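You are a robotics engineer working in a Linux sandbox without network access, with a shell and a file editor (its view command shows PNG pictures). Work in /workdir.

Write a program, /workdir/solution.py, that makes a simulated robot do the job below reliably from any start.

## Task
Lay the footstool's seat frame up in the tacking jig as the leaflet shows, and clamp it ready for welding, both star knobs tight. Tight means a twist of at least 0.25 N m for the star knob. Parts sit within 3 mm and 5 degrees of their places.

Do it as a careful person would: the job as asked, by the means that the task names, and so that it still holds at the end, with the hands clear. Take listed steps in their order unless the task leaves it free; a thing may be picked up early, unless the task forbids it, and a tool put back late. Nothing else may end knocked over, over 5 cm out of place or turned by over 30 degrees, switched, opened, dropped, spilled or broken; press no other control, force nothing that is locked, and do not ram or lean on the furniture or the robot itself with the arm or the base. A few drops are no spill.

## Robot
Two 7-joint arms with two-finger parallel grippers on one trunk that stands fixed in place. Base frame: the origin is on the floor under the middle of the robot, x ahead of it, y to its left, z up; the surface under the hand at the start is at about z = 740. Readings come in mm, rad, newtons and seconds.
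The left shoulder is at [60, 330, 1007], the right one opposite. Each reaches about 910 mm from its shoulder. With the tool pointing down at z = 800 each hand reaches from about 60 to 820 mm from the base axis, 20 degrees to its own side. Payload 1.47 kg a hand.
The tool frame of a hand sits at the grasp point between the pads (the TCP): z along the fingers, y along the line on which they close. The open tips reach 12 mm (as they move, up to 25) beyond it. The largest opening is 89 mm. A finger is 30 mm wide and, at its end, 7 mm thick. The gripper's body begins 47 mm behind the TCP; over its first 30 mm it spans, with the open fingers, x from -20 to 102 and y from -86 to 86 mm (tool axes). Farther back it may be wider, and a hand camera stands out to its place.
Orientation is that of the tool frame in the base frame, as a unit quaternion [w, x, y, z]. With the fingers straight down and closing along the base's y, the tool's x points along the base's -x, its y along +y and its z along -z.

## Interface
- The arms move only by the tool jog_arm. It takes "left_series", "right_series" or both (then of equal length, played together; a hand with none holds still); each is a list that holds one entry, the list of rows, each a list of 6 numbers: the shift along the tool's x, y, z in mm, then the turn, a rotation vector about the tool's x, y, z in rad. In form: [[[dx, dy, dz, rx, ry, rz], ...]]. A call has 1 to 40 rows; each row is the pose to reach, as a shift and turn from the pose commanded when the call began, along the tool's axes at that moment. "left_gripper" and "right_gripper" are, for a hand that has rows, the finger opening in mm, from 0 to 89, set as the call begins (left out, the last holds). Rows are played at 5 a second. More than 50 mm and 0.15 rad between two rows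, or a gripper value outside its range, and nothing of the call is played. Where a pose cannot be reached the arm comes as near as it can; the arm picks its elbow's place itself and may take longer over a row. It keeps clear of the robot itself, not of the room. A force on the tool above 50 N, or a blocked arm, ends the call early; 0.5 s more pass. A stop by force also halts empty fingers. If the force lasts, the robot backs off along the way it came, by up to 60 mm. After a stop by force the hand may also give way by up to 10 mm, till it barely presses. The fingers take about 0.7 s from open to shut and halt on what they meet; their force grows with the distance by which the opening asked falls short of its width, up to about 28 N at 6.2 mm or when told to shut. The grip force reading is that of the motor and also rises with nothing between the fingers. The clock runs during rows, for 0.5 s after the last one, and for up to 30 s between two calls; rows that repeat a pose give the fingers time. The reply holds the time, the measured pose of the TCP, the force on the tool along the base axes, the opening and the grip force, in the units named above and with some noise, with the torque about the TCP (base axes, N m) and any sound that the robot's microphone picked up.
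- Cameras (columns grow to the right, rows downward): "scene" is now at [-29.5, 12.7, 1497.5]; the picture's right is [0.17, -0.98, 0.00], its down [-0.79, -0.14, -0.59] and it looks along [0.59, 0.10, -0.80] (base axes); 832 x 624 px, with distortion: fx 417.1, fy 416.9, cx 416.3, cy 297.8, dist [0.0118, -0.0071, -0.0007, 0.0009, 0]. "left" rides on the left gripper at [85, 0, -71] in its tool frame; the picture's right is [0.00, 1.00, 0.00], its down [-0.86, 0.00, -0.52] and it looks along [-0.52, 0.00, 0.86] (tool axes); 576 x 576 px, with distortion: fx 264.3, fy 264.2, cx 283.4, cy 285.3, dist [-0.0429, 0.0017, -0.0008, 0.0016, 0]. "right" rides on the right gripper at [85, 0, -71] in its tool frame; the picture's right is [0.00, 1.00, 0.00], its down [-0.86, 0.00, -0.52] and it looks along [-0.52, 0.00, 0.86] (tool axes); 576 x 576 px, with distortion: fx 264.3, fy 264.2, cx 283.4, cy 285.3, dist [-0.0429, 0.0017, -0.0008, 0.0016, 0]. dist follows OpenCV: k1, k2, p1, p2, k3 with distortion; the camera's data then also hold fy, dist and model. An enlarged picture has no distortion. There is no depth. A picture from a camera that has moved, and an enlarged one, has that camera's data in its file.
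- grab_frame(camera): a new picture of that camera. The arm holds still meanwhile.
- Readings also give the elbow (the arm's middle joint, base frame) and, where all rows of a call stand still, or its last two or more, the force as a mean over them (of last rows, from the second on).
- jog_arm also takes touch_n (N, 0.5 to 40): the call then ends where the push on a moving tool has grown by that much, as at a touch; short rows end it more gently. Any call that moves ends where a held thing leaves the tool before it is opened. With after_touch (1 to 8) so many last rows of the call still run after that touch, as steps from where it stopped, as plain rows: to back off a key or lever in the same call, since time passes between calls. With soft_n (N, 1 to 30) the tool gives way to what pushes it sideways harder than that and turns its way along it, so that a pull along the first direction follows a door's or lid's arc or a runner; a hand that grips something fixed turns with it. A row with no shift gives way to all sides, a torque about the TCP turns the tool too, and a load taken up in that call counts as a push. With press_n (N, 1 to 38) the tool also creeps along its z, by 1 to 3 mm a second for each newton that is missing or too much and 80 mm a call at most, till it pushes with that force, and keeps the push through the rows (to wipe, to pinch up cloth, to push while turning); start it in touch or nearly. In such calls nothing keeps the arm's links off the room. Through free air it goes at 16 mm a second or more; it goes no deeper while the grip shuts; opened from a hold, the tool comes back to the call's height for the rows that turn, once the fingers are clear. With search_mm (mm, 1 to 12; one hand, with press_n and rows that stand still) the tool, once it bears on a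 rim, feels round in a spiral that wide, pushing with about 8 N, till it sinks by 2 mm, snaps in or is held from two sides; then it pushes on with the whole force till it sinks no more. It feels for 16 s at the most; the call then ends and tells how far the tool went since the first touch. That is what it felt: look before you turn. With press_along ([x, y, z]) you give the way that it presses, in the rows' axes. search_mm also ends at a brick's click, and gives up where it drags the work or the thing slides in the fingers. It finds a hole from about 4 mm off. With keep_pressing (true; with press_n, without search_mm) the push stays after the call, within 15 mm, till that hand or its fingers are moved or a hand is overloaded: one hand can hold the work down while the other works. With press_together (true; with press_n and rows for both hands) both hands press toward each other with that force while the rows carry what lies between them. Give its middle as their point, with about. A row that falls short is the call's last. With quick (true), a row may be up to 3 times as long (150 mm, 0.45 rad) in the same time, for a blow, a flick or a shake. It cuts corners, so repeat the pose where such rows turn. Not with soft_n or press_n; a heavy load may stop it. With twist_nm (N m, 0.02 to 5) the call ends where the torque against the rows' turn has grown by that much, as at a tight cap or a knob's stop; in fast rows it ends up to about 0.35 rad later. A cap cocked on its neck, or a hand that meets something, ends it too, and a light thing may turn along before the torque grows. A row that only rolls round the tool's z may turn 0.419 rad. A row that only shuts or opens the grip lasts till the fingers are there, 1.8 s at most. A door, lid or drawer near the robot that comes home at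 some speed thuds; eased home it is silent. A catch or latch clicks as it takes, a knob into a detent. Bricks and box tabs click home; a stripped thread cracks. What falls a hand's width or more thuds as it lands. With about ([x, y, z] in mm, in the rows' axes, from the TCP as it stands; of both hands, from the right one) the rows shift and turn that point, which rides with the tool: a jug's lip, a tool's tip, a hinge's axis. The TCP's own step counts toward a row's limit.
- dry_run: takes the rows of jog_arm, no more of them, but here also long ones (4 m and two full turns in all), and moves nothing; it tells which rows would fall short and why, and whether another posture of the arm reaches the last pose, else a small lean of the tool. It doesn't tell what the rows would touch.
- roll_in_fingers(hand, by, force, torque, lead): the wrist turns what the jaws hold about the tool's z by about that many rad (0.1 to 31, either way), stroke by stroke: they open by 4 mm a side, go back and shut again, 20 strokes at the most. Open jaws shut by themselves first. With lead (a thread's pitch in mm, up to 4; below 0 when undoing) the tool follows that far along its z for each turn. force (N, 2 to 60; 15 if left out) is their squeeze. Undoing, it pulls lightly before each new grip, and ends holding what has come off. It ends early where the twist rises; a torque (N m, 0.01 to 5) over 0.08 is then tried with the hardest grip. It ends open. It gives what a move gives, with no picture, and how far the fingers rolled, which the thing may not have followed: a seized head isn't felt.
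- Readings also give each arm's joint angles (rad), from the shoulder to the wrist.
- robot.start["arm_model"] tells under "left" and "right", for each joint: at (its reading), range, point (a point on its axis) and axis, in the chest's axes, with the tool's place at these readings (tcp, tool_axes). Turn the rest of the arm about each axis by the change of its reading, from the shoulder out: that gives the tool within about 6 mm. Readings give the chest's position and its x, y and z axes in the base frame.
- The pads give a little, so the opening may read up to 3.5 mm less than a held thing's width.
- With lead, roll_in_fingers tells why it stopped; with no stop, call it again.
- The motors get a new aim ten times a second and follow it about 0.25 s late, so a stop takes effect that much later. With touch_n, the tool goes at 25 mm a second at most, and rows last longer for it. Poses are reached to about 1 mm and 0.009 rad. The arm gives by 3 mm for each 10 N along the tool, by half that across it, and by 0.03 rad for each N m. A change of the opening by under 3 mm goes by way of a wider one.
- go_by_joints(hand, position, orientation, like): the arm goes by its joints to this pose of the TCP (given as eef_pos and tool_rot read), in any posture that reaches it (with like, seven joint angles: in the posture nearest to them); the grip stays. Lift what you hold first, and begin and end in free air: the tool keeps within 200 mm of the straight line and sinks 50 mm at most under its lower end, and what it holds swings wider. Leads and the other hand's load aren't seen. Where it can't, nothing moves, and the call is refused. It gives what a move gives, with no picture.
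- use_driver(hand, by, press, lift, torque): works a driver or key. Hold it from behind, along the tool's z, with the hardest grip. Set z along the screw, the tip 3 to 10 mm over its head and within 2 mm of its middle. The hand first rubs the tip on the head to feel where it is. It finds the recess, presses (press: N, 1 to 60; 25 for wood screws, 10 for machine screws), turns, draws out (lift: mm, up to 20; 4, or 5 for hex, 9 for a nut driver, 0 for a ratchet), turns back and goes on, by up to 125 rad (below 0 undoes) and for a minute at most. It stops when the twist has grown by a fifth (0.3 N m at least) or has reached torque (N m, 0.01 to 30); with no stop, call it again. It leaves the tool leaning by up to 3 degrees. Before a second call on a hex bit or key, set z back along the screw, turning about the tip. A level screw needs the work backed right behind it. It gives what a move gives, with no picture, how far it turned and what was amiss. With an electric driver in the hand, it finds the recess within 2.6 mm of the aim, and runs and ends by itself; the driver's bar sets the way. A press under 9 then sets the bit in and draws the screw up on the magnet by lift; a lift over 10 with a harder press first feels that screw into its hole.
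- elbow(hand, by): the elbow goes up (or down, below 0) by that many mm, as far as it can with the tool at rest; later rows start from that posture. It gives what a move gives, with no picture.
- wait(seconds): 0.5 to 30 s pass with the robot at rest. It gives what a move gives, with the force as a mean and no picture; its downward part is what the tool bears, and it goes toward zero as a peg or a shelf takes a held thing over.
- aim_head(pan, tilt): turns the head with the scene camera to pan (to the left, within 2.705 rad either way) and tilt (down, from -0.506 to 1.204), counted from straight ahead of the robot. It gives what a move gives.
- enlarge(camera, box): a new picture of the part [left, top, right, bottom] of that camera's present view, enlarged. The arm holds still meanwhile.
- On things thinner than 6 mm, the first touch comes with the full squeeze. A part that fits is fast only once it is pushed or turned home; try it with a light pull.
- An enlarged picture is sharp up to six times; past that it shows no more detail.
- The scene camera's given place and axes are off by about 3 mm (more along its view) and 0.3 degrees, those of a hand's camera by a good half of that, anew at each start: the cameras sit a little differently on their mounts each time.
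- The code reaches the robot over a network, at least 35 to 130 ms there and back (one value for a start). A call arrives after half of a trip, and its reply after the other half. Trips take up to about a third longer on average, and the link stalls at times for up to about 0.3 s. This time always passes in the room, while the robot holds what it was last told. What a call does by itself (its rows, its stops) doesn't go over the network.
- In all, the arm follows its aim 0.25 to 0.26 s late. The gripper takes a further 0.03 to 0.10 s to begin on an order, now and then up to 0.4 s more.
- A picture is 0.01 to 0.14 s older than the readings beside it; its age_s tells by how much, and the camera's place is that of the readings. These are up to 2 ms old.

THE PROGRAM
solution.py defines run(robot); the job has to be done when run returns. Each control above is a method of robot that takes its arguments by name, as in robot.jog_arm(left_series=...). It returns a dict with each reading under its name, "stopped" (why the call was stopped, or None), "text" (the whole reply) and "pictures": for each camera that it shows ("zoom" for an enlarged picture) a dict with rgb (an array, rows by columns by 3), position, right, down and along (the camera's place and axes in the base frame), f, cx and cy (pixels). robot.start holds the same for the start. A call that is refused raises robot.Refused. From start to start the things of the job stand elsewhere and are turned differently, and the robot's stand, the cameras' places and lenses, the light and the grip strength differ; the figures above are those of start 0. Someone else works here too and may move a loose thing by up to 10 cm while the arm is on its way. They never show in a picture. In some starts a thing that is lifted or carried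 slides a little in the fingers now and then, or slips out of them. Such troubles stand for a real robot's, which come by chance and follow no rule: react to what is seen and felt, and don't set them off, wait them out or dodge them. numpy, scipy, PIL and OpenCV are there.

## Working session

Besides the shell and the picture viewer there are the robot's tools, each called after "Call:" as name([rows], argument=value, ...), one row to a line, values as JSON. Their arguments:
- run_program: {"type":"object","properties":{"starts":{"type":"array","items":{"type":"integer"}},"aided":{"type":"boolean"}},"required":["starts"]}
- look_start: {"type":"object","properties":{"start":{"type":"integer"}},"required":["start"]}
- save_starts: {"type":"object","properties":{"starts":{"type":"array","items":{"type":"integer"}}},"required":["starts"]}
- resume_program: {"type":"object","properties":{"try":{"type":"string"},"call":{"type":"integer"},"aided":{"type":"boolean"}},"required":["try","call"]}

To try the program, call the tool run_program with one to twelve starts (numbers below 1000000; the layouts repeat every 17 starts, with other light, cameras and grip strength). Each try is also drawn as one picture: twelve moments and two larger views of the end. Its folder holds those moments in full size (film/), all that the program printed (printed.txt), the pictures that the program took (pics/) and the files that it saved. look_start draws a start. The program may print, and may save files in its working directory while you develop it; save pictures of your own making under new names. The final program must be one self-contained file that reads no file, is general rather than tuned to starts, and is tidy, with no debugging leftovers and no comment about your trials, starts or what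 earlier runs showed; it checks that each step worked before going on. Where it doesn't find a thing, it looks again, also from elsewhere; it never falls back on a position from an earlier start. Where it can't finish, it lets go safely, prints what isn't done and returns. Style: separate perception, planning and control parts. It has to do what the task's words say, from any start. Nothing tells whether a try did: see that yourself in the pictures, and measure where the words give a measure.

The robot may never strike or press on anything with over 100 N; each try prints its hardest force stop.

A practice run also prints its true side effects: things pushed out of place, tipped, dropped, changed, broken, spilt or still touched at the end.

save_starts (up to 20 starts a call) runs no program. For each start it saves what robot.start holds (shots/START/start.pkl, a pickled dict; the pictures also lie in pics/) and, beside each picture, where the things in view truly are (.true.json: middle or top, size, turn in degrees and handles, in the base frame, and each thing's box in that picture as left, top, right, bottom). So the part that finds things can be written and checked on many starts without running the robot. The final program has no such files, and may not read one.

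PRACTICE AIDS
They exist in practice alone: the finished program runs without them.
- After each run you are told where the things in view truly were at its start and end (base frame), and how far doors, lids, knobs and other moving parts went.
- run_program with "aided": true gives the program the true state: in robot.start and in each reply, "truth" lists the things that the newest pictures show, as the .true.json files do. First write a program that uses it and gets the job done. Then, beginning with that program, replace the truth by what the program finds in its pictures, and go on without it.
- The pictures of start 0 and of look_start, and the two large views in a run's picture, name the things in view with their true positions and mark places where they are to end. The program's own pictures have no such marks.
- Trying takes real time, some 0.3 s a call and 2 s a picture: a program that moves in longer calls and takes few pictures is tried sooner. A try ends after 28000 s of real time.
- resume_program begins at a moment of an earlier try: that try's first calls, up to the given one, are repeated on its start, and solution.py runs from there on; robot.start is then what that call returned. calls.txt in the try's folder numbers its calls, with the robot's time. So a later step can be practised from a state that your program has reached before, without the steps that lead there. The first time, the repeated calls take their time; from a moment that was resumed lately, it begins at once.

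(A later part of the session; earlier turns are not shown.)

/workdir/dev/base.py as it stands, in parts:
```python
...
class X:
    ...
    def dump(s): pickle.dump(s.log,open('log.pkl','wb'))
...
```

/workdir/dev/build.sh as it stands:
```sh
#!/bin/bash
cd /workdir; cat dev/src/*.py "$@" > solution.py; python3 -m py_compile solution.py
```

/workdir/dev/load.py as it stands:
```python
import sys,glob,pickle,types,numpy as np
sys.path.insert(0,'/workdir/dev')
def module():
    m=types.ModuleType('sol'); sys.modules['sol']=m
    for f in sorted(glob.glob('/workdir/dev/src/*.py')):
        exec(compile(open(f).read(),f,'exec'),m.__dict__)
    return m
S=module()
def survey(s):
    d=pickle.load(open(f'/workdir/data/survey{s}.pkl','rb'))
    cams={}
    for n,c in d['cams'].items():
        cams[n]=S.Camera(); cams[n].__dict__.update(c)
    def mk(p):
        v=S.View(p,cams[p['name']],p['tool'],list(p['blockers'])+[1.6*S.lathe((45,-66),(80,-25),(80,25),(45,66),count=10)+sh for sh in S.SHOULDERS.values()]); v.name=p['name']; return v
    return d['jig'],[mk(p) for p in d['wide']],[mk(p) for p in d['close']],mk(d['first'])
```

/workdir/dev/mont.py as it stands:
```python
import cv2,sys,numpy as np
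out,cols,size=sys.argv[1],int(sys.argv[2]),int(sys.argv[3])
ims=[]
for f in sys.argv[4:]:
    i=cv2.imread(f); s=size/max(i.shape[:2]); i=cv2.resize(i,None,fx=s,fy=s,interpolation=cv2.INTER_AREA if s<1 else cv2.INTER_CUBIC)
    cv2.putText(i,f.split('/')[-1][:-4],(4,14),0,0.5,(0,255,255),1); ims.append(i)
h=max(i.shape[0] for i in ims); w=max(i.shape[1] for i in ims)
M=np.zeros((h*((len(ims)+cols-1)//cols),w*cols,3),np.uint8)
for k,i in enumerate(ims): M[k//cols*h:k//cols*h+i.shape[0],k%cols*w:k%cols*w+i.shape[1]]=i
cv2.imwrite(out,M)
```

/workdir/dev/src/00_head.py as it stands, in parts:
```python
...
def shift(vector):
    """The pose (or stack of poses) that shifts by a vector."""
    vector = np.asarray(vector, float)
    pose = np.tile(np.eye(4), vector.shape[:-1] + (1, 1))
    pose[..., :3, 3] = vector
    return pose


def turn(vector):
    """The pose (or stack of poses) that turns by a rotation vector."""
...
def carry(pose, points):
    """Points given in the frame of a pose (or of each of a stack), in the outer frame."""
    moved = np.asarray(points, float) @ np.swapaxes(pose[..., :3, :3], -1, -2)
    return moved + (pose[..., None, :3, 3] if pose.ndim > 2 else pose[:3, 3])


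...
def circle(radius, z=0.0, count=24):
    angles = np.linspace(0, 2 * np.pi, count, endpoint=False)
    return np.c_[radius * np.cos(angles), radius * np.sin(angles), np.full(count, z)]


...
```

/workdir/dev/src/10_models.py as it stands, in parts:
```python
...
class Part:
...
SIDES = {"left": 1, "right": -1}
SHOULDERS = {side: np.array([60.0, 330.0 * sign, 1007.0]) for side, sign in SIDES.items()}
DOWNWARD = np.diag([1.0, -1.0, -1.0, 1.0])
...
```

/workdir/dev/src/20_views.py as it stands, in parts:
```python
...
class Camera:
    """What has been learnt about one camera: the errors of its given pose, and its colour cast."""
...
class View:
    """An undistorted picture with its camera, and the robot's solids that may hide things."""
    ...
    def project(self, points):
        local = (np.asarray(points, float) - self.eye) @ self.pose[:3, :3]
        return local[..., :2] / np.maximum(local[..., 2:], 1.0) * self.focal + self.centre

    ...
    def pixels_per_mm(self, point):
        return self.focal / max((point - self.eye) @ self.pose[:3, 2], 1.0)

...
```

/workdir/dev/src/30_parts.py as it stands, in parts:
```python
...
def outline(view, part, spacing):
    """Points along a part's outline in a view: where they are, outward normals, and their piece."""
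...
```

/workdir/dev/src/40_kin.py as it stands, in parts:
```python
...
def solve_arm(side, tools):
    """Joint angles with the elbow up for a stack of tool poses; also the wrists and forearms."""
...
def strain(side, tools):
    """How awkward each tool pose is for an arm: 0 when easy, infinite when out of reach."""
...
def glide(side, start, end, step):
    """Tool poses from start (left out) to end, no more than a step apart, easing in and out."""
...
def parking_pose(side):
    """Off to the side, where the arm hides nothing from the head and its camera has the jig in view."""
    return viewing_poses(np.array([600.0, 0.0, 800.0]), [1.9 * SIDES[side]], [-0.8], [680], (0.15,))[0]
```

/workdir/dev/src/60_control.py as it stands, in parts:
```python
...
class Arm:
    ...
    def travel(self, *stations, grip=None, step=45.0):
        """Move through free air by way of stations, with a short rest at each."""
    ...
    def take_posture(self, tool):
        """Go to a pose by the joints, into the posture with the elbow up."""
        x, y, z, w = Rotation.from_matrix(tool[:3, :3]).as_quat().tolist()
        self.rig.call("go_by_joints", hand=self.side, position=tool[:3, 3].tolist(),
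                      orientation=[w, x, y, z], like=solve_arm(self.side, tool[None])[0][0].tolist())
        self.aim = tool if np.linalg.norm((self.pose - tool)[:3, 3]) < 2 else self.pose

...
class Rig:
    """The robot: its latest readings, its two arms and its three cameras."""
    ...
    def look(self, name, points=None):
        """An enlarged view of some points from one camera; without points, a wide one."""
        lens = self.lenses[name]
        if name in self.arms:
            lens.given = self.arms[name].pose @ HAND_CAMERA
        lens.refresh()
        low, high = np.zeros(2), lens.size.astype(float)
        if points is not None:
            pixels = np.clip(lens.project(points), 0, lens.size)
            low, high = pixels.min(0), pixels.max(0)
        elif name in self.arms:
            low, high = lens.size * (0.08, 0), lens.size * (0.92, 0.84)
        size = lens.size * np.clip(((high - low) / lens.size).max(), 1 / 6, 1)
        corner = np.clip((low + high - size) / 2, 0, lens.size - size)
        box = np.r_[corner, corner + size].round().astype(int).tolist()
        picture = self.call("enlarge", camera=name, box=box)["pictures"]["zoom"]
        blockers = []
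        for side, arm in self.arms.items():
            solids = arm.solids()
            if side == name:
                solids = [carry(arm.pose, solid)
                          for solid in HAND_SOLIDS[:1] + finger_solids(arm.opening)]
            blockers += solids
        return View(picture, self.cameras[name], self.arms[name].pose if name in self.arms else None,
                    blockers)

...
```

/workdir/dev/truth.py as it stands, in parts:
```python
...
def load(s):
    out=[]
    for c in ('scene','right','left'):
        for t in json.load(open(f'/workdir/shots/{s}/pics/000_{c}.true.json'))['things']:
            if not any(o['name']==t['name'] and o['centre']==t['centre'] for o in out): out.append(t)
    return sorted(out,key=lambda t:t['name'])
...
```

```bash
cd /workdir && grep -n "TROUBLE\|STOCK\|   new\|MOVE\|SLIDE\|stop:\|SEARCH" runs/014_start25/log.txt | cut -c1-220
```

```text
27:[48 78] STOCK 19 placed 0 jig [640.05, 90.04, 766.11] real 105
32:[60 128] MOVE stop pin [589.0, 420.0, 772.0] > 0 left c0.2 lean 0/0 open 24.0
43:[76 158] MOVE stop pin [671.0, 556.0, 762.0] > 1 left c0.5 lean 20/20 open 24.0
54:[95 187] MOVE stop pin [780.0, 283.0, 762.0] > 3 left c3.3 lean 40/40 open 19.0
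65:[114 220] TROUBLE no stop pin can be brought to its place
78:[141 277] STOCK 19 placed 3 jig [640.05, 90.03, 766.06] real 303
79:[141 277] MOVE stop pin [642.0, 543.0, 747.0] > None left c5.9 lean 15/15 open 19.0
91:[161 315] MOVE stop pin [469.0, 249.0, 757.0] > 2 right c3.1 lean 60/30 open 24.0
100:[178 372]   SEARCH [727.9, -39.8, 795.4] [2.0, -1.0, -3.3] 
106:[183 376] MOVE long tube [605.0, -115.0, 760.0] > 0 right c0.8 lean 0/0 open 30.0
119:[204 411] MOVE long tube [605.0, 295.0, 760.0] > 1 left c1.9 lean 0/3 open 30.0
131:[226 454] MOVE short tube [476.0, 140.0, 760.0] > 0 right c0.2 lean 0/0 open 30.0
141:[245 500]   SEARCH [638.5, -39.4, 799.1] [-2.0, 0.0, -0.5] it sank and bears again, or is held from two sides; the commanded pose
147:[250 504] MOVE short tube [521.0, 347.0, 760.0] > 1 left c0.7 lean 0/0 open 30.0
157:[268 553]   SEARCH [638.9, 220.2, 791.6] [-2.7, 1.0, -0.6] 
163:[273 557] TROUBLE a short tube does not seem to sit in its place
176:[301 620] STOCK 19 placed 8 jig [640.05, 90.03, 766.06] real 792
177:[301 620] MOVE thin tube [412.0, 153.0, 748.0] > 1 left c0.6 lean 0/0 open 25.0
181:[308 638]   stop: stopped in row 6 (left hand): the held thing left the tool; cmd is now the measured one [411.6, 139.4, 830.4] F [0.2, -0.5, 0.1] w 0.0
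183:[308 638] TROUBLE the left arm was stopped: stopped in row 6 (left hand): the held thing left the tool; the commanded pose is now the measured one
196:[337 704] STOCK 19 placed 8 jig [640.05, 90.03, 766.06] real 892
197:[337 704] MOVE thin tube [411.0, 152.0, 748.0] > 1 left c0.5 lean 0/0 open 25.0
209:[355 738] MOVE thin tube [521.0, -168.0, 758.0] > 2 right c2.1 lean 20/20 open 25.0
221:[375 780] MOVE thin tube [689.0, -168.0, 758.0] > 0 right c2.2 lean 10/10 open 25.0
233:[394 810] MOVE leg socket [699.0, -218.0, 771.0] > 0 right c0.3 lean 0/0 open 35.0
247:[417 843] MOVE leg socket [419.0, -25.0, 761.0] > 3 left c0.4 lean 0/0 open 35.0
258:[436 881] MOVE leg socket [628.0, -337.0, 771.0] > 1 right c0.8 lean 20/20 open 35.0
265:[447 910]   stop: stopped in row 6 (right hand): the held thing left the tool; cmd is now the measured one [627.9, -341.8, 860.2] F [0.2, -0.2, -0.3] w 0.0
267:[447 910] TROUBLE the right arm was stopped: stopped in row 6 (right hand): the held thing left the tool; the commanded pose is now the measured one
280:[475 972] STOCK 19 placed 13 jig [640.05, 90.03, 766.06] real 1250
281:[475 972] MOVE leg socket [464.0, -364.0, 761.0] > 2 right c0.8 lean 20/20 open 35.0
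292:[494 1008] MOVE leg socket [627.0, -338.0, 771.0] > 1 right c0.8 lean 20/20 open 35.0
304:[510 1039]   SEARCH [577.1, 194.0, 816.4] [-0.4, -2.1, 0.1] it sank and bears again, or is held from two sides; the commanded pose
311:[515 1043] MOVE clamp bar [742.0, 460.0, 756.0] > 1 left c0.9 lean 0/0 open 30.0
324:[538 1082] SLIDE clamp bar [868.0, -251.0, 746.0] [-56.7, -57.3, 0.0] right 30
341:[573 1169] STOCK 19 placed 16 jig [640.05, 90.03, 766.06] real 1523
342:[573 1169]    new clamp bar [818.9, -296.4, 746.0] z axis [0.0, 0.0, 1.0] m 1.0 None
343:[573 1169] SLIDE clamp bar [819.0, -296.0, 746.0] [-16.7, -38.7, 0.0] right 20
360:[606 1250] STOCK 19 placed 16 jig [640.05, 90.03, 766.06] real 1611
361:[606 1250]    new clamp bar [818.2, -299.9, 746.0] z axis [0.0, -0.0, 1.0] m 1.0 None
362:[606 1250] SLIDE clamp bar [818.0, -300.0, 746.0] [-16.6, -38.5, 0.0] right 20
379:[639 1329] STOCK 19 placed 16 jig [640.05, 90.03, 766.06] real 1696
380:[639 1329]    new clamp bar [821.3, -327.3, 746.0] z axis [0.0, 0.0, 1.0] m 1.0 None
381:[639 1329] SLIDE clamp bar [821.0, -327.0, 746.0] [-33.0, -32.8, 0.0] right 30
398:[672 1411] STOCK 19 placed 16 jig [640.05, 90.03, 766.06] real 1784
399:[672 1411]    new clamp bar [809.7, -354.4, 746.0] z axis [0.0, 0.0, 1.0] m 0.99 None
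400:[672 1411] MOVE clamp bar [810.0, -354.0, 746.0] > 0 right c4.3 lean 20/20 open 30.0
412:[692 1448] MOVE star knob [579.0, -263.0, 765.0] > 0 right c0.4 lean 0/0 open 48.0
427:[712 1638] MOVE star knob [599.0, 546.0, 758.0] > None left c5.2 lean 10/10 open 48.0
434:[725 1670]   stop: stopped in row 1 (left hand): the held thing left the tool; cmd is now the measured one [599.8, 544.0, 832.8] F [-0.1, -0.4, 0.1] w 0.2
436:[725 1670] TROUBLE the left arm was stopped: stopped in row 1 (left hand): the held thing left the tool; the commanded pose is now the measured one
449:[754 1736] STOCK 18 placed 18 jig [640.05, 90.03, 766.06] real 2273
450:[754 1736] TROUBLE no star knob can be brought to its place
```

```bash
cd /workdir && sed -n '131,163p;177,183p;258,267p;292,340p;412,450p' runs/014_start25/log.txt | grep -v "  key" | cut -c1-200
```

```text
[226 454] MOVE short tube [476.0, 140.0, 760.0] > 0 right c0.2 lean 0/0 open 30.0
[230 468]   loose m0.97 d [-0.5, 0.3, -0.0] deg [0.0, -0.0, 0.0]
[235 475]   grip 19.9 28.1 F [0.5, -0.7, -0.2]
[240 481]   hand m0.68 d [0.1, -0.1, -0.1] deg [0.0, -0.1, -0.1]
[244 487]   feel True err [1.1, 1.0, 20.7] 4N
[245 500]   SEARCH [638.5, -39.4, 799.1] [-2.0, 0.0, -0.5] it sank and bears again, or is held from two sides; the commanded pose
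[246 500]   feel False err [-0.3, -0.3, -0.1] 3N
[250 504]   seat m0.62 d [-0.9, 1.0, -0.4] deg [0.2, 0.0, 0.1]
[250 504] MOVE short tube [521.0, 347.0, 760.0] > 1 left c0.7 lean 0/0 open 30.0
[253 516]   loose m0.96 d [-0.1, 0.2, -0.0] deg [-0.0, -0.0, -0.1]
[258 524]   grip 20.1 27.6 F [0.7, 0.7, 0.4]
[263 528]   hand m0.83 d [-0.1, 0.2, -0.2] deg [0.0, -0.0, 0.0]
[267 535]   feel True err [-0.1, -0.7, 20.7] 4N
[268 553]   SEARCH [638.9, 220.2, 791.6] [-2.7, 1.0, -0.6] 
[269 554]   feel True err [-1.9, 0.9, 0.0] 3N
[273 557]   seat m0.68 d [-3.7, -0.1, -0.6] deg [-0.3, -0.1, 0.5]
[273 557] TROUBLE a short tube does not seem to sit in its place
[301 620] MOVE thin tube [412.0, 153.0, 748.0] > 1 left c0.6 lean 0/0 open 25.0
[304 631]   loose m0.92 d [0.0, -0.3, 0.0] deg [0.0, -0.0, -0.4]
[307 636]   grip 15.3 27.9 F [0.3, 0.4, 0.0]
[308 638]   stop: stopped in row 6 (left hand): the held thing left the tool; cmd is now the measured one [411.6, 139.4, 830.4] F [0.2, -0.5, 0.1] w 0.0
[308 638] TROUBLE the left arm was stopped: stopped in row 6 (left hand): the held thing left the tool; the commanded pose is now the measured one
[436 881] MOVE leg socket [628.0, -337.0, 771.0] > 1 right c0.8 lean 20/20 open 35.0
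[441 902]   loose m0.19 d [-0.3, 0.2, 0.0] deg [0.0, 0.0, -0.0]
[443 902]   loose m0.86 d [-0.3, 0.3, 0.0] deg [0.0, -0.0, -0.0]
[446 908]   grip 25.2 28.5 F [-1.0, -0.4, -0.3]
[447 910]   stop: stopped in row 6 (right hand): the held thing left the tool; cmd is now the measured one [627.9, -341.8, 860.2] F [0.2, -0.2, -0.3] w 0.0
[447 910] TROUBLE the right arm was stopped: stopped in row 6 (right hand): the held thing left the tool; the commanded pose is now the measured one
[494 1008] MOVE leg socket [627.0, -338.0, 771.0] > 1 right c0.8 lean 20/20 open 35.0
[496 1013]   loose m0.17 d [-0.3, 0.0, 0.0] deg [0.0, 0.0, -0.0]
[498 1013]   loose m0.87 d [-0.3, 0.1, 0.0] deg [0.0, -0.0, -0.0]
[501 1018]   grip 24.3 28.1 F [-0.1, -0.2, 0.2]
[505 1025]   hand m0.87 d [-0.2, -0.1, 0.4] deg [-0.0, 0.0, -0.0]
[509 1031]   feel True err [-0.9, -0.7, 20.0] 4N
[510 1039]   SEARCH [577.1, 194.0, 816.4] [-0.4, -2.1, 0.1] it sank and bears again, or is held from two sides; the commanded pose
[511 1040]   feel True err [-0.6, -1.5, -0.4] 3N
[515 1043]   seat m0.68 d [-0.6, -0.3, -0.5] deg [-0.4, -0.5, 0.0]
[515 1043] MOVE clamp bar [742.0, 460.0, 756.0] > 1 left c0.9 lean 0/0 open 30.0
[518 1056]   loose m0.99 d [0.3, -0.1, -0.0] deg [0.0, -0.0, -0.1]
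[523 1063]   grip 20.0 27.6 F [0.9, -0.1, -0.5]
[528 1068]   hand m1.00 d [-0.7, 0.3, 3.4] deg [0.0, -1.4, 0.0]
[534 1079]   feel True err [0.2, 0.2, 1.3] 4N
[538 1082]   seat m0.99 d [0.6, 0.2, -0.2] deg [0.1, -0.0, 0.0]
[538 1082] SLIDE clamp bar [868.0, -251.0, 746.0] [-56.7, -57.3, 0.0] right 30
[541 1097]   loose m0.85 d [-1.2, -0.1, -0.0] deg [-0.0, 0.0, -0.1]
[545 1104]   feel True err [0.1, 1.0, 2.7] 2N
[692 1448] MOVE star knob [579.0, -263.0, 765.0] > 0 right c0.4 lean 0/0 open 48.0
[694 1452]   loose m0.88 d [0.2, -0.2, -0.0] deg [0.0, 0.0, 0.1]
[696 1457]   grip 38.7 27.9 F [-0.1, 0.0, -0.6]
[700 1462]   hand m0.51 d [-0.0, -0.0, -0.0] deg [-0.0, -0.1, -0.5]
[706 1472]   feel True err [0.5, -0.2, 7.3] 3N
[707 1537]   ROLL [639.9, 12.1, 831.2] 18.326 
[708 1600]   ROLL [640.1, 12.1, 828.7] 15.533 
[709 1636]   ROLL [640.0, 12.2, 827.6] 4.52 the twist at the wrist rose to the torque asked for
[712 1638]   seat m0.88 d [0.0, 0.3, -0.5] deg [-0.0, 0.3, 19.7]
[712 1638] MOVE star knob [599.0, 546.0, 758.0] > None left c5.2 lean 10/10 open 48.0
[716 1660]   loose m0.38 d [-0.9, -0.0, -0.0] deg [0.0, 0.0, 1.9]
[718 1660]   loose m0.70 d [-0.2, -0.0, 0.0] deg [-0.0, 0.0, -1.5]
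[723 1667]   grip 39.3 27.8 F [0.3, 0.1, 1.3]
[725 1670]   stop: stopped in row 1 (left hand): the held thing left the tool; cmd is now the measured one [599.8, 544.0, 832.8] F [-0.1, -0.4, 0.1] w 0.2
[725 1670] TROUBLE the left arm was stopped: stopped in row 1 (left hand): the held thing left the tool; the commanded pose is now the measured one
[754 1736] STOCK 18 placed 18 jig [640.05, 90.03, 766.06] real 2273
[754 1736] TROUBLE no star knob can be brought to its place
```

View /workdir/runs/014_start25/film.png

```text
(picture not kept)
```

```bash
cd /workdir && cat dev/dbg.py; cat > dev/vload.py <<'EOF'
from dbg import *
import pickle,cv2,numpy as np
K={k.name:k for k in S.LEAFLET_ORDER}
def vload(path):
    d=pickle.load(open(path,'rb')); cams={}
    for n,c in d['cams'].items():
        cams[n]=S.Camera(); cams[n].__dict__.update(c)
    vs=[]
    for p in d['views']:
        p=dict(p); p['rgb']=cv2.imdecode(p['rgb'],1); v=S.View(p,cams[p['name']],p['tool'],p['blockers']); v.name=p['name']; vs.append(v)
    d['views']=vs; d['parts']=[S.Part(K[n],p,1.0,pl) for n,p,pl in d['parts']]
    return d
def crops(views,pt,r,out,parts=(),size=320,cols=4):
    ims=[]
    for v in views:
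        c=v.project(np.asarray(pt,float)); sc=v.pixels_per_mm(np.asarray(pt,float))
        if (c<0).any() or (c>v.size).any(): continue
        w=2*r*sc; k=size/w; o=c-w/2
        im=cv2.warpAffine(np.clip(v.colour*1.3,0,255).astype(np.uint8),np.array([[k,0,-k*o[0]],[0,k,-k*o[1]]]),(size,size),flags=cv2.INTER_CUBIC)
        for p in parts:
            for q in (v.project(S.outline(v,p,2.0)[0])-o)*k: cv2.circle(im,tuple(np.round(q).astype(int)),0,(0,255,0),-1)
        cv2.putText(im,f'{v.name} {sc:.1f}',(3,14),0,.5,(255,255,0),1); ims.append(im)
    while len(ims)%cols: ims.append(np.zeros_like(ims[0]))
    cv2.imwrite(out,np.vstack([np.hstack(ims[i:i+cols]) for i in range(0,len(ims),cols)])[...,::-1])
EOF
cd dev && python3 - <<'EOF'
from vload import *
d=vload('../runs/014_start25/v754_stock.pkl')
crops(d['views'],(600,480,755),110,'/tmp/a.png')
EOF
```

```text
from load import *
import cv2
def draw(part,views,terrain=None,reach=1.5,size=420,pad=14):
    ims=[]
    for v in views:
        px=v.project(S.carry(part.pose,part.kind.corners)); sc=v.pixels_per_mm(part.middle)
        lo,hi=px.min(0)-pad*sc,px.max(0)+pad*sc; w=(hi-lo).max(); o=(lo+hi)/2-w/2; k=size/w
        if (hi<0).any() or (lo>v.size).any() or not .3<sc<25: continue
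        im=cv2.warpAffine(np.clip(v.colour*1.3,0,255).astype(np.uint8),np.array([[k,0,-k*o[0]],[0,k,-k*o[1]]]),(size,size),flags=cv2.INTER_CUBIC)
        e=S.find_edges(v,part,reach,terrain)
        if e is not None:
            for p,q,s in zip((v.project(e.points)-o)*k,(v.project(e.points+e.planes*e.gaps[:,None])-o)*k,e.strength):
                cv2.circle(im,tuple(np.round(q).astype(int)),1,(int(255*(1-s)),int(255*s),0),-1)
                cv2.circle(im,tuple(np.round(p).astype(int)),0,(255,255,255),-1)
        ims.append(im)
    return ims
def save(ims,cols=4,name='/workdir/dev/m.png'):
    ims=list(ims)
    while len(ims)%cols: ims.append(ims[0]*0)
    cv2.imwrite(name,np.vstack([np.hstack(ims[i:i+cols]) for i in range(0,len(ims),cols)])[...,::-1])
def terrain_of(jig,wide):
    g=S.work_area(jig,1.0)
    return S.Terrain(g,np.zeros(g.shape,np.float32)).with_solids([S.find_bench(wide,jig)]+[S.carry(jig,x) for x in S.JIG_SOLIDS])
```

View /tmp/a.png

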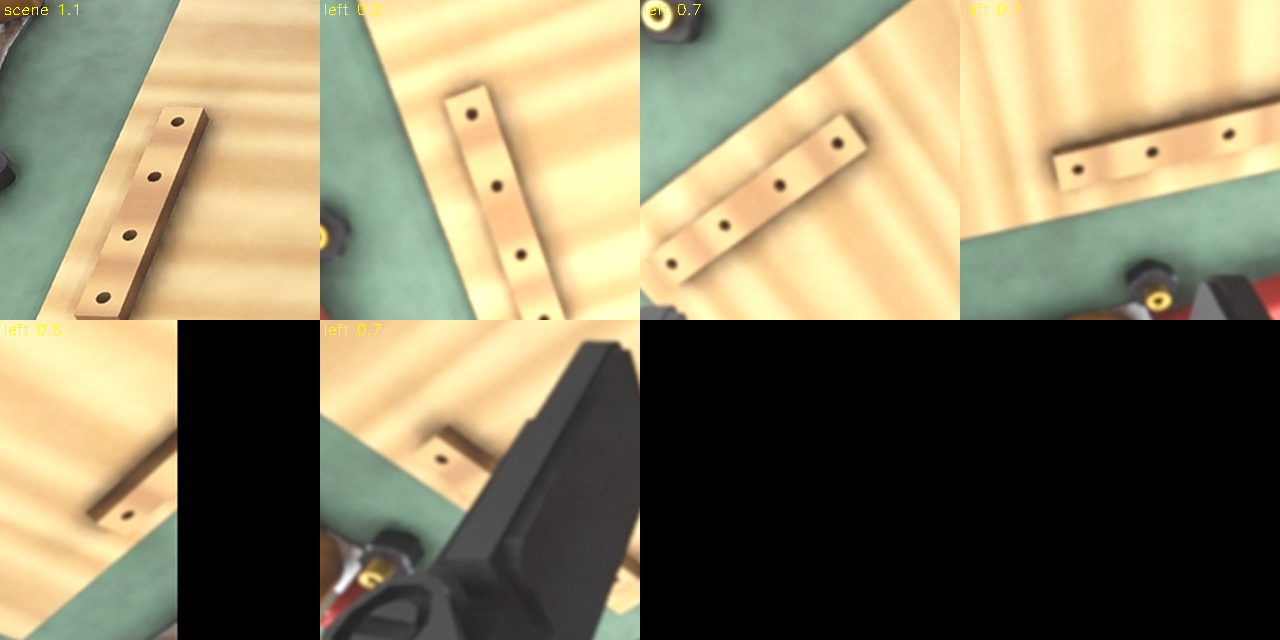

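```bash
cd /workdir && for s in 20 30; do echo == $s; grep -v "  key" runs/014_start$s/log.txt | grep -B9 -A6 "TROUBLE" | cut -c1-190; done; for s in 18 19 20 21 25 30; do echo == $s; grep -B2 -A2 "SEARCH" runs/014_start$s/log.txt | grep -v "  key" | cut -c1-110; done
```

```text
== 20
[221 431]   feel True err [1.3, 0.8, 20.5] 4N
[222 435]   SEARCH [588.7, 69.4, 807.3] [-1.2, -0.1, -9.0] it sank and bears again, or is held from two sides; the commanded pose
[223 437]   feel True err [1.2, 0.0, 10.6] 9N
[224 442]   SEARCH [587.9, 69.7, 796.7] [-1.9, 0.5, -10.6] it sank and bears again, or is held from two sides; the commanded pose
[225 443]   feel False err [0.6, 0.4, 0.1] 3N
[229 446]   seat m0.65 d [-0.0, -0.6, -0.5] deg [-0.1, -0.0, -0.3]
[229 446] MOVE thin tube [471.0, -318.0, 758.0] > 1 right c0.2 lean 0/0 open 25.0
[232 460]   loose m0.97 d [0.2, 0.0, 0.0] deg [0.0, -0.0, 0.1]
[235 465]   grip 0.1 20.5 F [0.4, 0.6, 0.6]
[235 465] TROUBLE the fingers missed a thin tube
[263 526] STOCK 19 placed 8 jig [589.98, -59.62, 765.98] real 670
[263 526]    new thin tube [496.9, -257.5, 757.5] z axis [-0.0, 0.0, 1.0] m 1.0 None
[263 526] MOVE thin tube [408.0, -99.0, 758.0] > 1 left c0.2 lean 0/0 open 25.0
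[265 536]   loose m0.98 d [0.3, -0.3, 0.0] deg [-0.0, -0.0, 0.1]
[268 542]   grip 15.0 27.5 F [0.0, -0.1, -0.5]
[273 548]   hand m0.89 d [0.1, 0.0, 0.1] deg [0.0, 0.1, 0.0]
== 30
[407 794]   seat m1.00 d [0.3, 0.1, -1.2] deg [-0.6, 0.1, -0.3]
[407 794] SLIDE clamp bar [915.0, -396.0, 746.0] [-21.0, 20.0, 0.0] right 40
[410 807]   loose m1.00 d [-0.5, -0.2, -0.0] deg [-0.0, 0.0, 0.0]
[412 813]   feel True err [-1.0, -0.8, 2.1] 2N
[439 881] STOCK 19 placed 16 jig [689.97, -59.88, 766.26] real 1166
[439 881]    new clamp bar [904.6, -387.5, 746.0] z axis [-0.0, -0.0, 1.0] m 0.97 None
[439 881] MOVE clamp bar [905.0, -388.0, 746.0] > None right c10.8 lean 60/60 open 30.0
[442 891]   loose m1.00 d [-0.2, 0.1, -0.0] deg [-0.0, 0.0, -0.1]
[446 897]   grip 20.0 28.3 F [-1.0, -0.5, -0.6]
[448 905] TROUBLE a clamp bar slipped out of the fingers
[450 914]   feel True err [-0.2, -0.4, 7.7] 3N
[479 979] STOCK 19 placed 16 jig [689.97, -59.88, 766.26] real 1295
[479 979]    new clamp bar [891.7, -399.7, 750.7] z axis [0.04, 0.04, 1.0] m 0.98 None
[479 979] MOVE clamp bar [892.0, -400.0, 751.0] > None right c9.3 lean 57/60 open 30.0
[482 994]   loose m1.00 d [-0.1, -0.0, 0.0] deg [0.0, -0.0, 0.1]
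[487 1002]   grip 19.9 28.2 F [0.7, -0.5, 0.0]
--
[539 1236] MOVE star knob [516.0, 274.0, 765.0] > 1 left c1.8 lean 0/0 open 48.0
[542 1246]   loose m1.00 d [-0.2, -0.1, 0.0] deg [-0.0, 0.0, 0.0]
[545 1252]   grip 38.7 27.6 F [0.2, 0.1, -0.1]
[549 1257]   hand m0.84 d [-0.1, 0.2, -0.0] deg [0.0, 0.1, -0.6]
[553 1264]   feel True err [-0.2, 1.5, 11.6] 3N
[556 1266]   hand m0.78 d [-0.2, 0.1, 0.4] deg [0.0, -0.0, 1.8]
[560 1272]   feel True err [-0.8, 0.3, 11.4] 3N
[563 1274]   hand m0.75 d [0.1, 0.1, 0.1] deg [-0.0, -0.0, 1.0]
[569 1282]   feel True err [0.0, 0.3, 12.0] 3N
[570 1283] TROUBLE a star knob would not go into its place
[572 1291]   feel True err [0.3, -0.8, 1.8] 3N
[601 1354] STOCK 19 placed 18 jig [689.97, -59.88, 766.26] real 1897
[601 1354]    new star knob [517.9, 273.2, 765.0] z axis [0.0, 0.0, 1.0] m 0.98 None
[601 1354] MOVE star knob [518.0, 273.0, 765.0] > 1 left c1.8 lean 0/0 open 48.0
[603 1360]   loose m0.99 d [-0.1, 0.2, 0.0] deg [-0.0, 0.0, 0.2]
[608 1368]   grip 38.9 27.4 F [0.4, 0.3, 0.6]
== 18
== 19
[205 403]   feel True err [0.5, -0.5, 20.3] 4N
[206 407]   SEARCH [589.8, 169.7, 808.1] [-0.9, 0.1, -9.1] it sank and bears again, or is held from two sides;
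[207 408]   feel True err [0.3, 0.1, 10.8] 9N
[208 414]   SEARCH [589.3, 169.7, 797.7] [-0.9, 0.1, -10.3] it sank and bears again, or is held from two sides
== 20
[96 192]   feel True err [0.8, -0.4, 7.4] 4N
[97 200]   SEARCH [682.3, 47.8, 803.3] [-2.5, 0.0, 0.1] it sank and bears again, or is held from two sides; th
[98 201]   feel False err [-0.0, -0.8, -0.1] 3N
--
[221 431]   feel True err [1.3, 0.8, 20.5] 4N
[222 435]   SEARCH [588.7, 69.4, 807.3] [-1.2, -0.1, -9.0] it sank and bears again, or is held from two sides;
[223 437]   feel True err [1.2, 0.0, 10.6] 9N
[224 442]   SEARCH [587.9, 69.7, 796.7] [-1.9, 0.5, -10.6] it sank and bears again, or is held from two sides;
[225 443]   feel False err [0.6, 0.4, 0.1] 3N
--
[321 625]   feel True err [0.1, -0.2, 9.0] 9N
[322 643]   SEARCH [559.2, -15.0, 795.9] [-2.3, -0.9, -0.3] 
[323 644]   feel True err [-1.7, -2.3, 0.1] 3N
== 21
[96 200]   feel True err [0.4, -0.3, 10.5] 4N
[97 217]   SEARCH [343.1, -118.4, 813.9] [1.0, -0.1, -3.2] 
[98 234]   SEARCH [341.0, -119.3, 811.0] [-1.8, -0.9, -2.9] 
== 25
[177 354]   feel True err [-0.9, 0.5, 8.5] 4N
[178 372]   SEARCH [727.9, -39.8, 795.4] [2.0, -1.0, -3.3] 
[179 373]   feel True err [1.8, -0.6, 0.0] 3N
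--
[244 487]   feel True err [1.1, 1.0, 20.7] 4N
[245 500]   SEARCH [638.5, -39.4, 799.1] [-2.0, 0.0, -0.5] it sank and bears again, or is held from two sides;
[246 500]   feel False err [-0.3, -0.3, -0.1] 3N
--
[267 535]   feel True err [-0.1, -0.7, 20.7] 4N
[268 553]   SEARCH [638.9, 220.2, 791.6] [-2.7, 1.0, -0.6] 
[269 554]   feel True err [-1.9, 0.9, 0.0] 3N
--
[509 1031]   feel True err [-0.9, -0.7, 20.0] 4N
[510 1039]   SEARCH [577.1, 194.0, 816.4] [-0.4, -2.1, 0.1] it sank and bears again, or is held from two sides
== 30
[131 287]   feel True err [1.5, 0.5, 7.9] 4N
[132 292]   SEARCH [577.2, -156.1, 801.0] [-2.2, -2.4, -8.5] it sank and bears again, or is held from two side
--
[212 433]   feel True err [0.6, 0.3, 20.7] 4N
[213 436]   SEARCH [686.5, -190.3, 807.9] [-1.2, -0.4, -9.6] it sank and bears again, or is held from two side
[214 438]   feel True err [0.1, -0.1, 11.0] 9N
[215 443]   SEARCH [688.5, -190.4, 797.0] [1.8, -0.2, -10.8] it sank and bears again, or is held from two side
--
[252 498]   feel True err [0.4, -0.5, 19.0] 4N
[253 509]   SEARCH [676.4, -14.6, 796.2] [0.6, 0.2, -0.4] it sank and bears again, or is held from two sides; 
[254 510]   feel False err [-0.6, -0.1, 0.5] 3N
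```

```bash
cd /workdir && pkill -f "sleep 120"; pkill -f "while true"; cat > dev/exp.py <<'EOF'

def run(robot):
    import pickle
    rig=Rig(robot)
    for side,arm in rig.arms.items(): arm.take_posture(parking_pose(side))
    rng=np.random.default_rng(int(abs(robot.start['left_eef_pos'][0])*10)); out=[]
    for side,arm in rig.arms.items():
        s=SIDES[side]
        hub=shift((480,-0.0*s,900))@turn(-s*0.6*Z)@DOWNWARD
        arm.travel(hub); n=0
        while n<170:
            p=np.array((rng.uniform(150,620),-s*rng.uniform(-300,520),rng.uniform(765,900)))
            az=rng.uniform(0,2*np.pi); lean=rng.uniform(0,1.15)
            t=shift(p)@turn(lean*np.array((np.cos(az),np.sin(az),0)))@turn(rng.uniform(-np.pi,np.pi)*Z)@DOWNWARD
            if not np.isfinite(strain(side,t)): continue
            path=glide(side,arm.aim,t,25.0)
            if len(path)>40 or not np.isfinite(strain(side,path)).all(): continue
            rows=arm.rows(path)
            if np.linalg.norm(rows[:,3:],axis=1).max()>2.9: continue
            try: r=robot.dry_run(**{side+'_series':[rows.tolist()]})
            except robot.Refused as e: print(e); continue
            out.append((side,path,{k:v for k,v in r.items() if k!='pictures'})); n+=1
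        arm.travel(parking_pose(side))
    pickle.dump((out,{k:v for k,v in rig.readings.items() if k!='pictures'}),open('dry.pkl','wb'))
EOF
bash dev/build.sh dev/exp.py; grep -n "SLIDE\|MOVE" runs/014_start30/log.txt | cut -c1-120; python3 dev/mont.py /tmp/a.png 1 1200 runs/014_start30/d482_loose.jpg; ls runs/014_start30/ | grep -E "^[dv]4[4-9]"
```

```text
32:[58 130] MOVE stop pin [648.0, 361.0, 772.0] > 1 left c0.2 lean 0/0 open 24.0
43:[77 164] MOVE stop pin [460.0, 173.0, 762.0] > 2 right c0.5 lean 20/20 open 24.0
54:[96 200] MOVE stop pin [526.0, 88.0, 772.0] > 3 left c0.9 lean 30/30 open 24.0
65:[113 236] MOVE stop pin [456.0, 88.0, 747.0] > 0 right c2.4 lean 65/25 open 24.0
81:[137 296] MOVE long tube [655.0, -265.0, 760.0] > 0 right c1.2 lean 0/0 open 30.0
94:[157 328] MOVE long tube [691.0, 146.0, 760.0] > 1 right c4.3 lean 40/40 open 30.0
106:[177 364] MOVE short tube [739.0, 198.0, 760.0] > 1 left c0.8 lean 10/10 open 30.0
118:[197 402] MOVE short tube [571.0, 198.0, 760.0] > 0 right c1.6 lean 20/20 open 30.0
139:[220 447] MOVE thin tube [571.0, -318.0, 758.0] > 1 right c0.3 lean 0/0 open 25.0
151:[240 476] MOVE thin tube [526.0, -173.0, 758.0] > 2 right c1.9 lean 20/20 open 25.0
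167:[258 513] SLIDE thin tube [718.0, -501.0, 748.0] [0.0, -20.0, 0.0] right 0
185:[290 595] MOVE thin tube [719.0, -521.0, 748.0] > 0 right c2.5 lean 10/10 open 25.0
197:[310 628] MOVE leg socket [682.0, -322.0, 771.0] > 0 right c0.3 lean 0/0 open 35.0
208:[327 656] MOVE leg socket [540.0, -448.0, 771.0] > 1 right c0.6 lean 0/0 open 35.0
219:[346 688] MOVE leg socket [471.0, -344.0, 761.0] > 2 right c0.7 lean 10/10 open 35.0
230:[365 718] MOVE leg socket [738.0, -358.0, 771.0] > 3 right c1.4 lean 20/20 open 35.0
241:[384 753] MOVE clamp bar [715.0, 255.0, 756.0] > 1 left c1.1 lean 0/0 open 30.0
253:[407 794] SLIDE clamp bar [915.0, -396.0, 746.0] [-21.0, 20.0, 0.0] right 40
272:[439 881] MOVE clamp bar [905.0, -388.0, 746.0] > None right c10.8 lean 60/60 open 30.0
293:[479 979] MOVE clamp bar [892.0, -400.0, 751.0] > None right c9.3 lean 57/60 open 30.0
306:[500 1020] MOVE clamp bar [539.0, -241.0, 756.0] > 0 right c0.7 lean 0/0 open 30.0
319:[519 1055] MOVE star knob [674.0, -380.0, 765.0] > 0 right c0.3 lean 0/0 open 48.0
334:[539 1236] MOVE star knob [516.0, 274.0, 765.0] > 1 left c1.8 lean 0/0 open 48.0
370:[601 1354] MOVE star knob [518.0, 273.0, 765.0] > 1 left c1.8 lean 0/0 open 48.0
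d442_loose.jpg
d482_loose.jpg
d492_hand.jpg
v442_loose.pkl
v479_stock.pkl
v482_loose.pkl
v492_hand.pkl
```

Call:
run_program(starts=[4])

```text
start 4: the program ran to its end; ended at 69 s after 346 calls; force stops 0; side effects: none; picture: runs/015_start4/film.png
truly, at the start (base frame, mm): blue stop pin middle [232.0, 139.0, 762.0], turned -42.0 degrees; blue stop pin middle [269.0, 409.0, 772.0], turned -166.0 degrees; blue stop pin middle [214.0, 216.0, 762.0], turned -145.0 degrees; blue stop pin middle [208.0, 423.0, 762.0], turned -100.0 degrees; long tube middle [405.0, 195.0, 760.0], turned 0.0 degrees; short tube middle [321.0, 248.0, 760.0], turned 0.0 degrees; red clamp bar middle [443.0, 434.0, 746.0], turned -2.0 degrees; long tube middle [552.0, -370.0, 760.0], turned 3.0 degrees; short tube middle [532.0, 343.0, 760.0], turned -34.0 degrees; red clamp bar middle [465.0, -325.0, 756.0], turned 0.0 degrees; thin tube middle [223.0, -387.0, 747.0], turned 96.0 degrees; thin tube middle [489.0, -268.0, 757.0], turned 0.0 degrees; thin tube middle [277.0, -80.0, 757.0], turned -90.0 degrees; round leg socket middle [432.0, -435.0, 771.0], turned 113.0 degrees; round leg socket middle [241.0, -91.0, 771.0], turned -159.0 degrees; round leg socket middle [324.0, -394.0, 771.0], turned 43.0 degrees
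truly, at the end (base frame, mm): blue stop pin middle [232.0, 139.0, 762.0], turned -42.0 degrees; blue stop pin middle [269.0, 409.0, 772.0], turned -166.0 degrees; blue stop pin middle [214.0, 216.0, 762.0], turned -145.0 degrees; blue stop pin middle [208.0, 423.0, 762.0], turned -100.0 degrees; long tube middle [405.0, 195.0, 760.0], turned 0.0 degrees; short tube middle [321.0, 248.0, 760.0], turned 0.0 degrees; red clamp bar middle [443.0, 434.0, 746.0], turned -2.0 degrees; long tube middle [552.0, -370.0, 760.0], turned 3.0 degrees; short tube middle [532.0, 343.0, 760.0], turned -34.0 degrees; red clamp bar middle [465.0, -325.0, 756.0], turned 0.0 degrees; thin tube middle [223.0, -387.0, 747.0], turned 96.0 degrees; thin tube middle [489.0, -268.0, 757.0], turned 0.0 degrees; thin tube middle [277.0, -80.0, 757.0], turned -90.0 degrees; round leg socket middle [432.0, -435.0, 771.0], turned 113.0 degrees; round leg socket middle [241.0, -91.0, 771.0], turned -159.0 degrees; round leg socket middle [324.0, -394.0, 771.0], turned 43.0 degrees
```

```bash
cd /workdir/dev && cp ../runs/015_start4/dry.pkl ../data/dry.pkl && python3 - <<'EOF'
import pickle,collections,re
out,rd=pickle.load(open('../data/dry.pkl','rb'))
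print(len(out)); print(out[0][2])
c=collections.Counter()
ex={}
for s,p,r in out:
    k=re.sub(r'-?\d+(\.\d+)?','#',r['text']); k=re.sub(r'(#, )+#','#',k); c[k]+=1; ex[k]=r
for k,n in c.most_common(14): print(n,ex[k]['text'][:420].replace('\n',' | '))
print(len(c))
EOF
```

```text
340
{'stopped': None, 'text': 'every row is in reach', 'every row is in reach': ''}
326 every row is in reach
8 right hand would fall short: row 17, 18 (row 17: the arm would meet the other arm; short by 21.0 mm and 0.07 rad; no clear posture reaches the last pose from here; it does with the tool turned by [0.035, 0.524, 0.0] rad about the base axes)
3 left hand would fall short: row 11 (row 11: the arm would meet the other arm; short by 3.0 mm and 0.017 rad; no clear posture reaches the last pose from here; it does with the tool turned by [-0.227, 0.0, -0.122] rad about the base axes)
2 left hand would fall short: row 20, 21, 22, 23, 24, 25, 26, 27 (row 20: the arm would meet the other arm; short by 19.0 mm and 0.122 rad; no clear posture reaches the last pose from here)
1 right hand would fall short: row 16, 17, 18, 19, 20, 21 (row 16: the arm would meet the other arm; short by 8.0 mm and 0.035 rad; no clear posture reaches the last pose from here)
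5
```

```bash
cd /workdir/dev && cat > t20.py <<'EOF'
from load import *
import re
out,rd=pickle.load(open('../data/dry.pkl','rb'))
def chain(side,tools):
    j,w,f=S.solve_arm(side,tools)
    sh=S.SHOULDERS[side]; el=w-342.5*f
    fl=tools[:,:3,3]-S.WRIST_TO_TCP*tools[:,:3,2]
    return el,w,fl
def segd(p,a,b):
    t=np.clip((p-a)@(b-a)/((b-a)@(b-a)),0,1); return np.linalg.norm(p-a-t[...,None]*(b-a),axis=-1)
rows=[]
for side,path,r in out:
    other='left' if side=='right' else 'right'
    pk=S.parking_pose(other)[None]; el,w,fl=(x[0] for x in chain(other,pk)); sh=S.SHOULDERS[other]
    segs={'base':(sh-300*S.Z,sh),'upper':(sh,sh+300*S.Z),'fore':(el,w),'hand':(fl,pk[0,:3,3])}
    m=re.search(r'\(row (\d+)',r['text']); k=int(m.group(1))-1 if m else None
    e,w2,f2=chain(side,path)
    pts={'wrist':w2,'flange':f2,'body':S.carry(path,[(0,0,-110)])[:,0],'cam':S.carry(path,[(85,0,-85)])[:,0],'tcp':path[:,:3,3],'fore':(e+w2)/2}
    D={(a,b):segd(p,*s) for a,p in pts.items() for b,s in segs.items()}
    if k is not None:
        best=sorted(D,key=lambda q:D[q][k])[:4]; print('FAIL',side,path[k,:3,3].round(),[(q,int(D[q][k])) for q in best])
    rows.append({q:D[q][:k].min() for q in D})
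for q in rows[0]: print(q,np.sort([r[q] for r in rows])[:5].round())
EOF
python3 t20.py | grep -v "\[[3-9][0-9][0-9]\. [3-9]"
```

```text
FAIL left [ 255. -107.  835.] [(('flange', 'base'), 140), (('flange', 'upper'), 140), (('wrist', 'upper'), 157), (('wrist', 'base'), 163)]
FAIL left [ 297. -124.  883.] [(('flange', 'upper'), 128), (('flange', 'base'), 130), (('wrist', 'upper'), 146), (('wrist', 'base'), 163)]
FAIL left [ 251. -164.  861.] [(('cam', 'base'), 141), (('flange', 'upper'), 141), (('flange', 'base'), 158), (('cam', 'upper'), 178)]
FAIL left [ 258. -286.  802.] [(('cam', 'base'), 96), (('flange', 'upper'), 159), (('flange', 'base'), 159), (('body', 'base'), 173)]
FAIL left [ 314. -167.  850.] [(('flange', 'upper'), 167), (('flange', 'base'), 174), (('wrist', 'upper'), 218), (('wrist', 'base'), 230)]
FAIL right [195. 171. 813.] [(('flange', 'upper'), 163), (('flange', 'base'), 170), (('body', 'base'), 188), (('body', 'upper'), 206)]
FAIL right [267. 269. 841.] [(('cam', 'base'), 124), (('cam', 'upper'), 154), (('flange', 'upper'), 171), (('flange', 'base'), 171)]
FAIL right [206. 195. 864.] [(('cam', 'base'), 149), (('cam', 'upper'), 153), (('tcp', 'base'), 199), (('body', 'base'), 237)]
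FAIL right [256. 372. 816.] [(('flange', 'upper'), 149), (('flange', 'base'), 155), (('wrist', 'upper'), 172), (('wrist', 'base'), 173)]
FAIL right [295. 182. 867.] [(('flange', 'upper'), 158), (('flange', 'base'), 166), (('cam', 'base'), 197), (('cam', 'upper'), 210)]
FAIL right [277. 262. 847.] [(('flange', 'upper'), 165), (('flange', 'base'), 172), (('body', 'base'), 190), (('body', 'upper'), 202)]
FAIL right [221. 333. 866.] [(('flange', 'upper'), 147), (('body', 'base'), 153), (('body', 'upper'), 157), (('tcp', 'base'), 160)]
FAIL right [377. 257. 848.] [(('flange', 'upper'), 160), (('flange', 'base'), 161), (('wrist', 'upper'), 212), (('wrist', 'base'), 215)]
FAIL right [198. 291. 880.] [(('tcp', 'base'), 143), (('body', 'base'), 147), (('body', 'upper'), 148), (('flange', 'upper'), 152)]
('wrist', 'base') [163. 184. 186. 196. 207.]
('wrist', 'upper') [166. 178. 183. 187. 188.]
('wrist', 'hand') [273. 277. 278. 281. 285.]
('flange', 'base') [141. 159. 165. 171. 175.]
('flange', 'upper') [141. 159. 159. 165. 166.]
('flange', 'fore') [283. 288. 307. 308. 323.]
('flange', 'hand') [206. 206. 207. 210. 211.]
('body', 'base') [169. 171. 178. 181. 188.]
('body', 'upper') [170. 174. 194. 197. 200.]
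('body', 'hand') [235. 235. 247. 248. 248.]
('cam', 'base') [113. 128. 149. 164. 167.]
('cam', 'upper') [167. 168. 169. 172. 182.]
('cam', 'hand') [175. 182. 211. 215. 217.]
('tcp', 'base') [134. 150. 153. 155. 158.]
('tcp', 'upper') [185. 193. 203. 207. 212.]
('tcp', 'hand') [239. 268. 273. 281. 282.]
('fore', 'base') [243. 280. 284. 293. 296.]
('fore', 'upper') [235. 261. 263. 266. 276.]
```

```bash
cd /workdir/dev && python3 - <<'EOF'
from vload import *
ims=[]
d=vload('../runs/014_start30/v442_loose.pkl'); print(d['fit'].round(2)); crops(d['views'],d['fit'][:3,3],110,'/tmp/a.png',[S.Part(S.BAR,d['fit'])],420,1)
d=vload('../runs/014_start30/v482_loose.pkl'); print(d['fit'].round(2)); crops(d['views'],d['fit'][:3,3],110,'/tmp/b.png',[S.Part(S.BAR,d['fit'])],420,1)
d=vload('../runs/014_start30/v479_stock.pkl'); crops(d['views'][:2],(890,-400,750),130,'/tmp/c.png',[],420,1)
cv2.imwrite('/tmp/a.png',np.hstack([cv2.imread(f'/tmp/{x}.png')[:420] for x in 'abc']))
EOF
sed -n 272,279p ../runs/014_start30/log.txt; sed -n 446,452p ../runs/014_start30/calls.txt
```

```text
[[ 7.1000e-01 -7.0000e-01 -0.0000e+00  9.0439e+02]
 [ 7.0000e-01  7.1000e-01 -0.0000e+00 -3.8741e+02]
 [ 0.0000e+00  0.0000e+00  1.0000e+00  7.4603e+02]
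 [ 0.0000e+00  0.0000e+00  0.0000e+00  1.0000e+00]]
[[ 7.1000e-01 -7.0000e-01  4.0000e-02  8.9162e+02]
 [ 7.0000e-01  7.1000e-01  4.0000e-02 -3.9973e+02]
 [-5.0000e-02  0.0000e+00  1.0000e+00  7.5069e+02]
 [ 0.0000e+00  0.0000e+00  0.0000e+00  1.0000e+00]]
[439 881] MOVE clamp bar [905.0, -388.0, 746.0] > None right c10.8 lean 60/60 open 30.0
[442 891]   key 1.90 times; it has an f, cx and cy of its own 
[442 891]   loose m1.00 d [-0.2, 0.1, -0.0] deg [-0.0, 0.0, -0.1]
[446 897]   grip 20.0 28.3 F [-1.0, -0.5, -0.6]
[448 905] TROUBLE a clamp bar slipped out of the fingers
[450 914]   key stopped in row 15 (right hand) the force on the tool changed by as much as was asked; the commanded pose now lies on the row's line, as far along as the tool got
[450 914]   feel True err [-0.2, -0.4, 7.7] 3N
[455 925]   key 3.40 times; it has an f, cx and cy of its own 
446 897.1 s jog_arm
447 898.9 s jog_arm
448 904.8 s jog_arm
449 910.8 s jog_arm
450 914.5 s jog_arm
451 915.7 s jog_arm
452 917.5 s jog_arm
```

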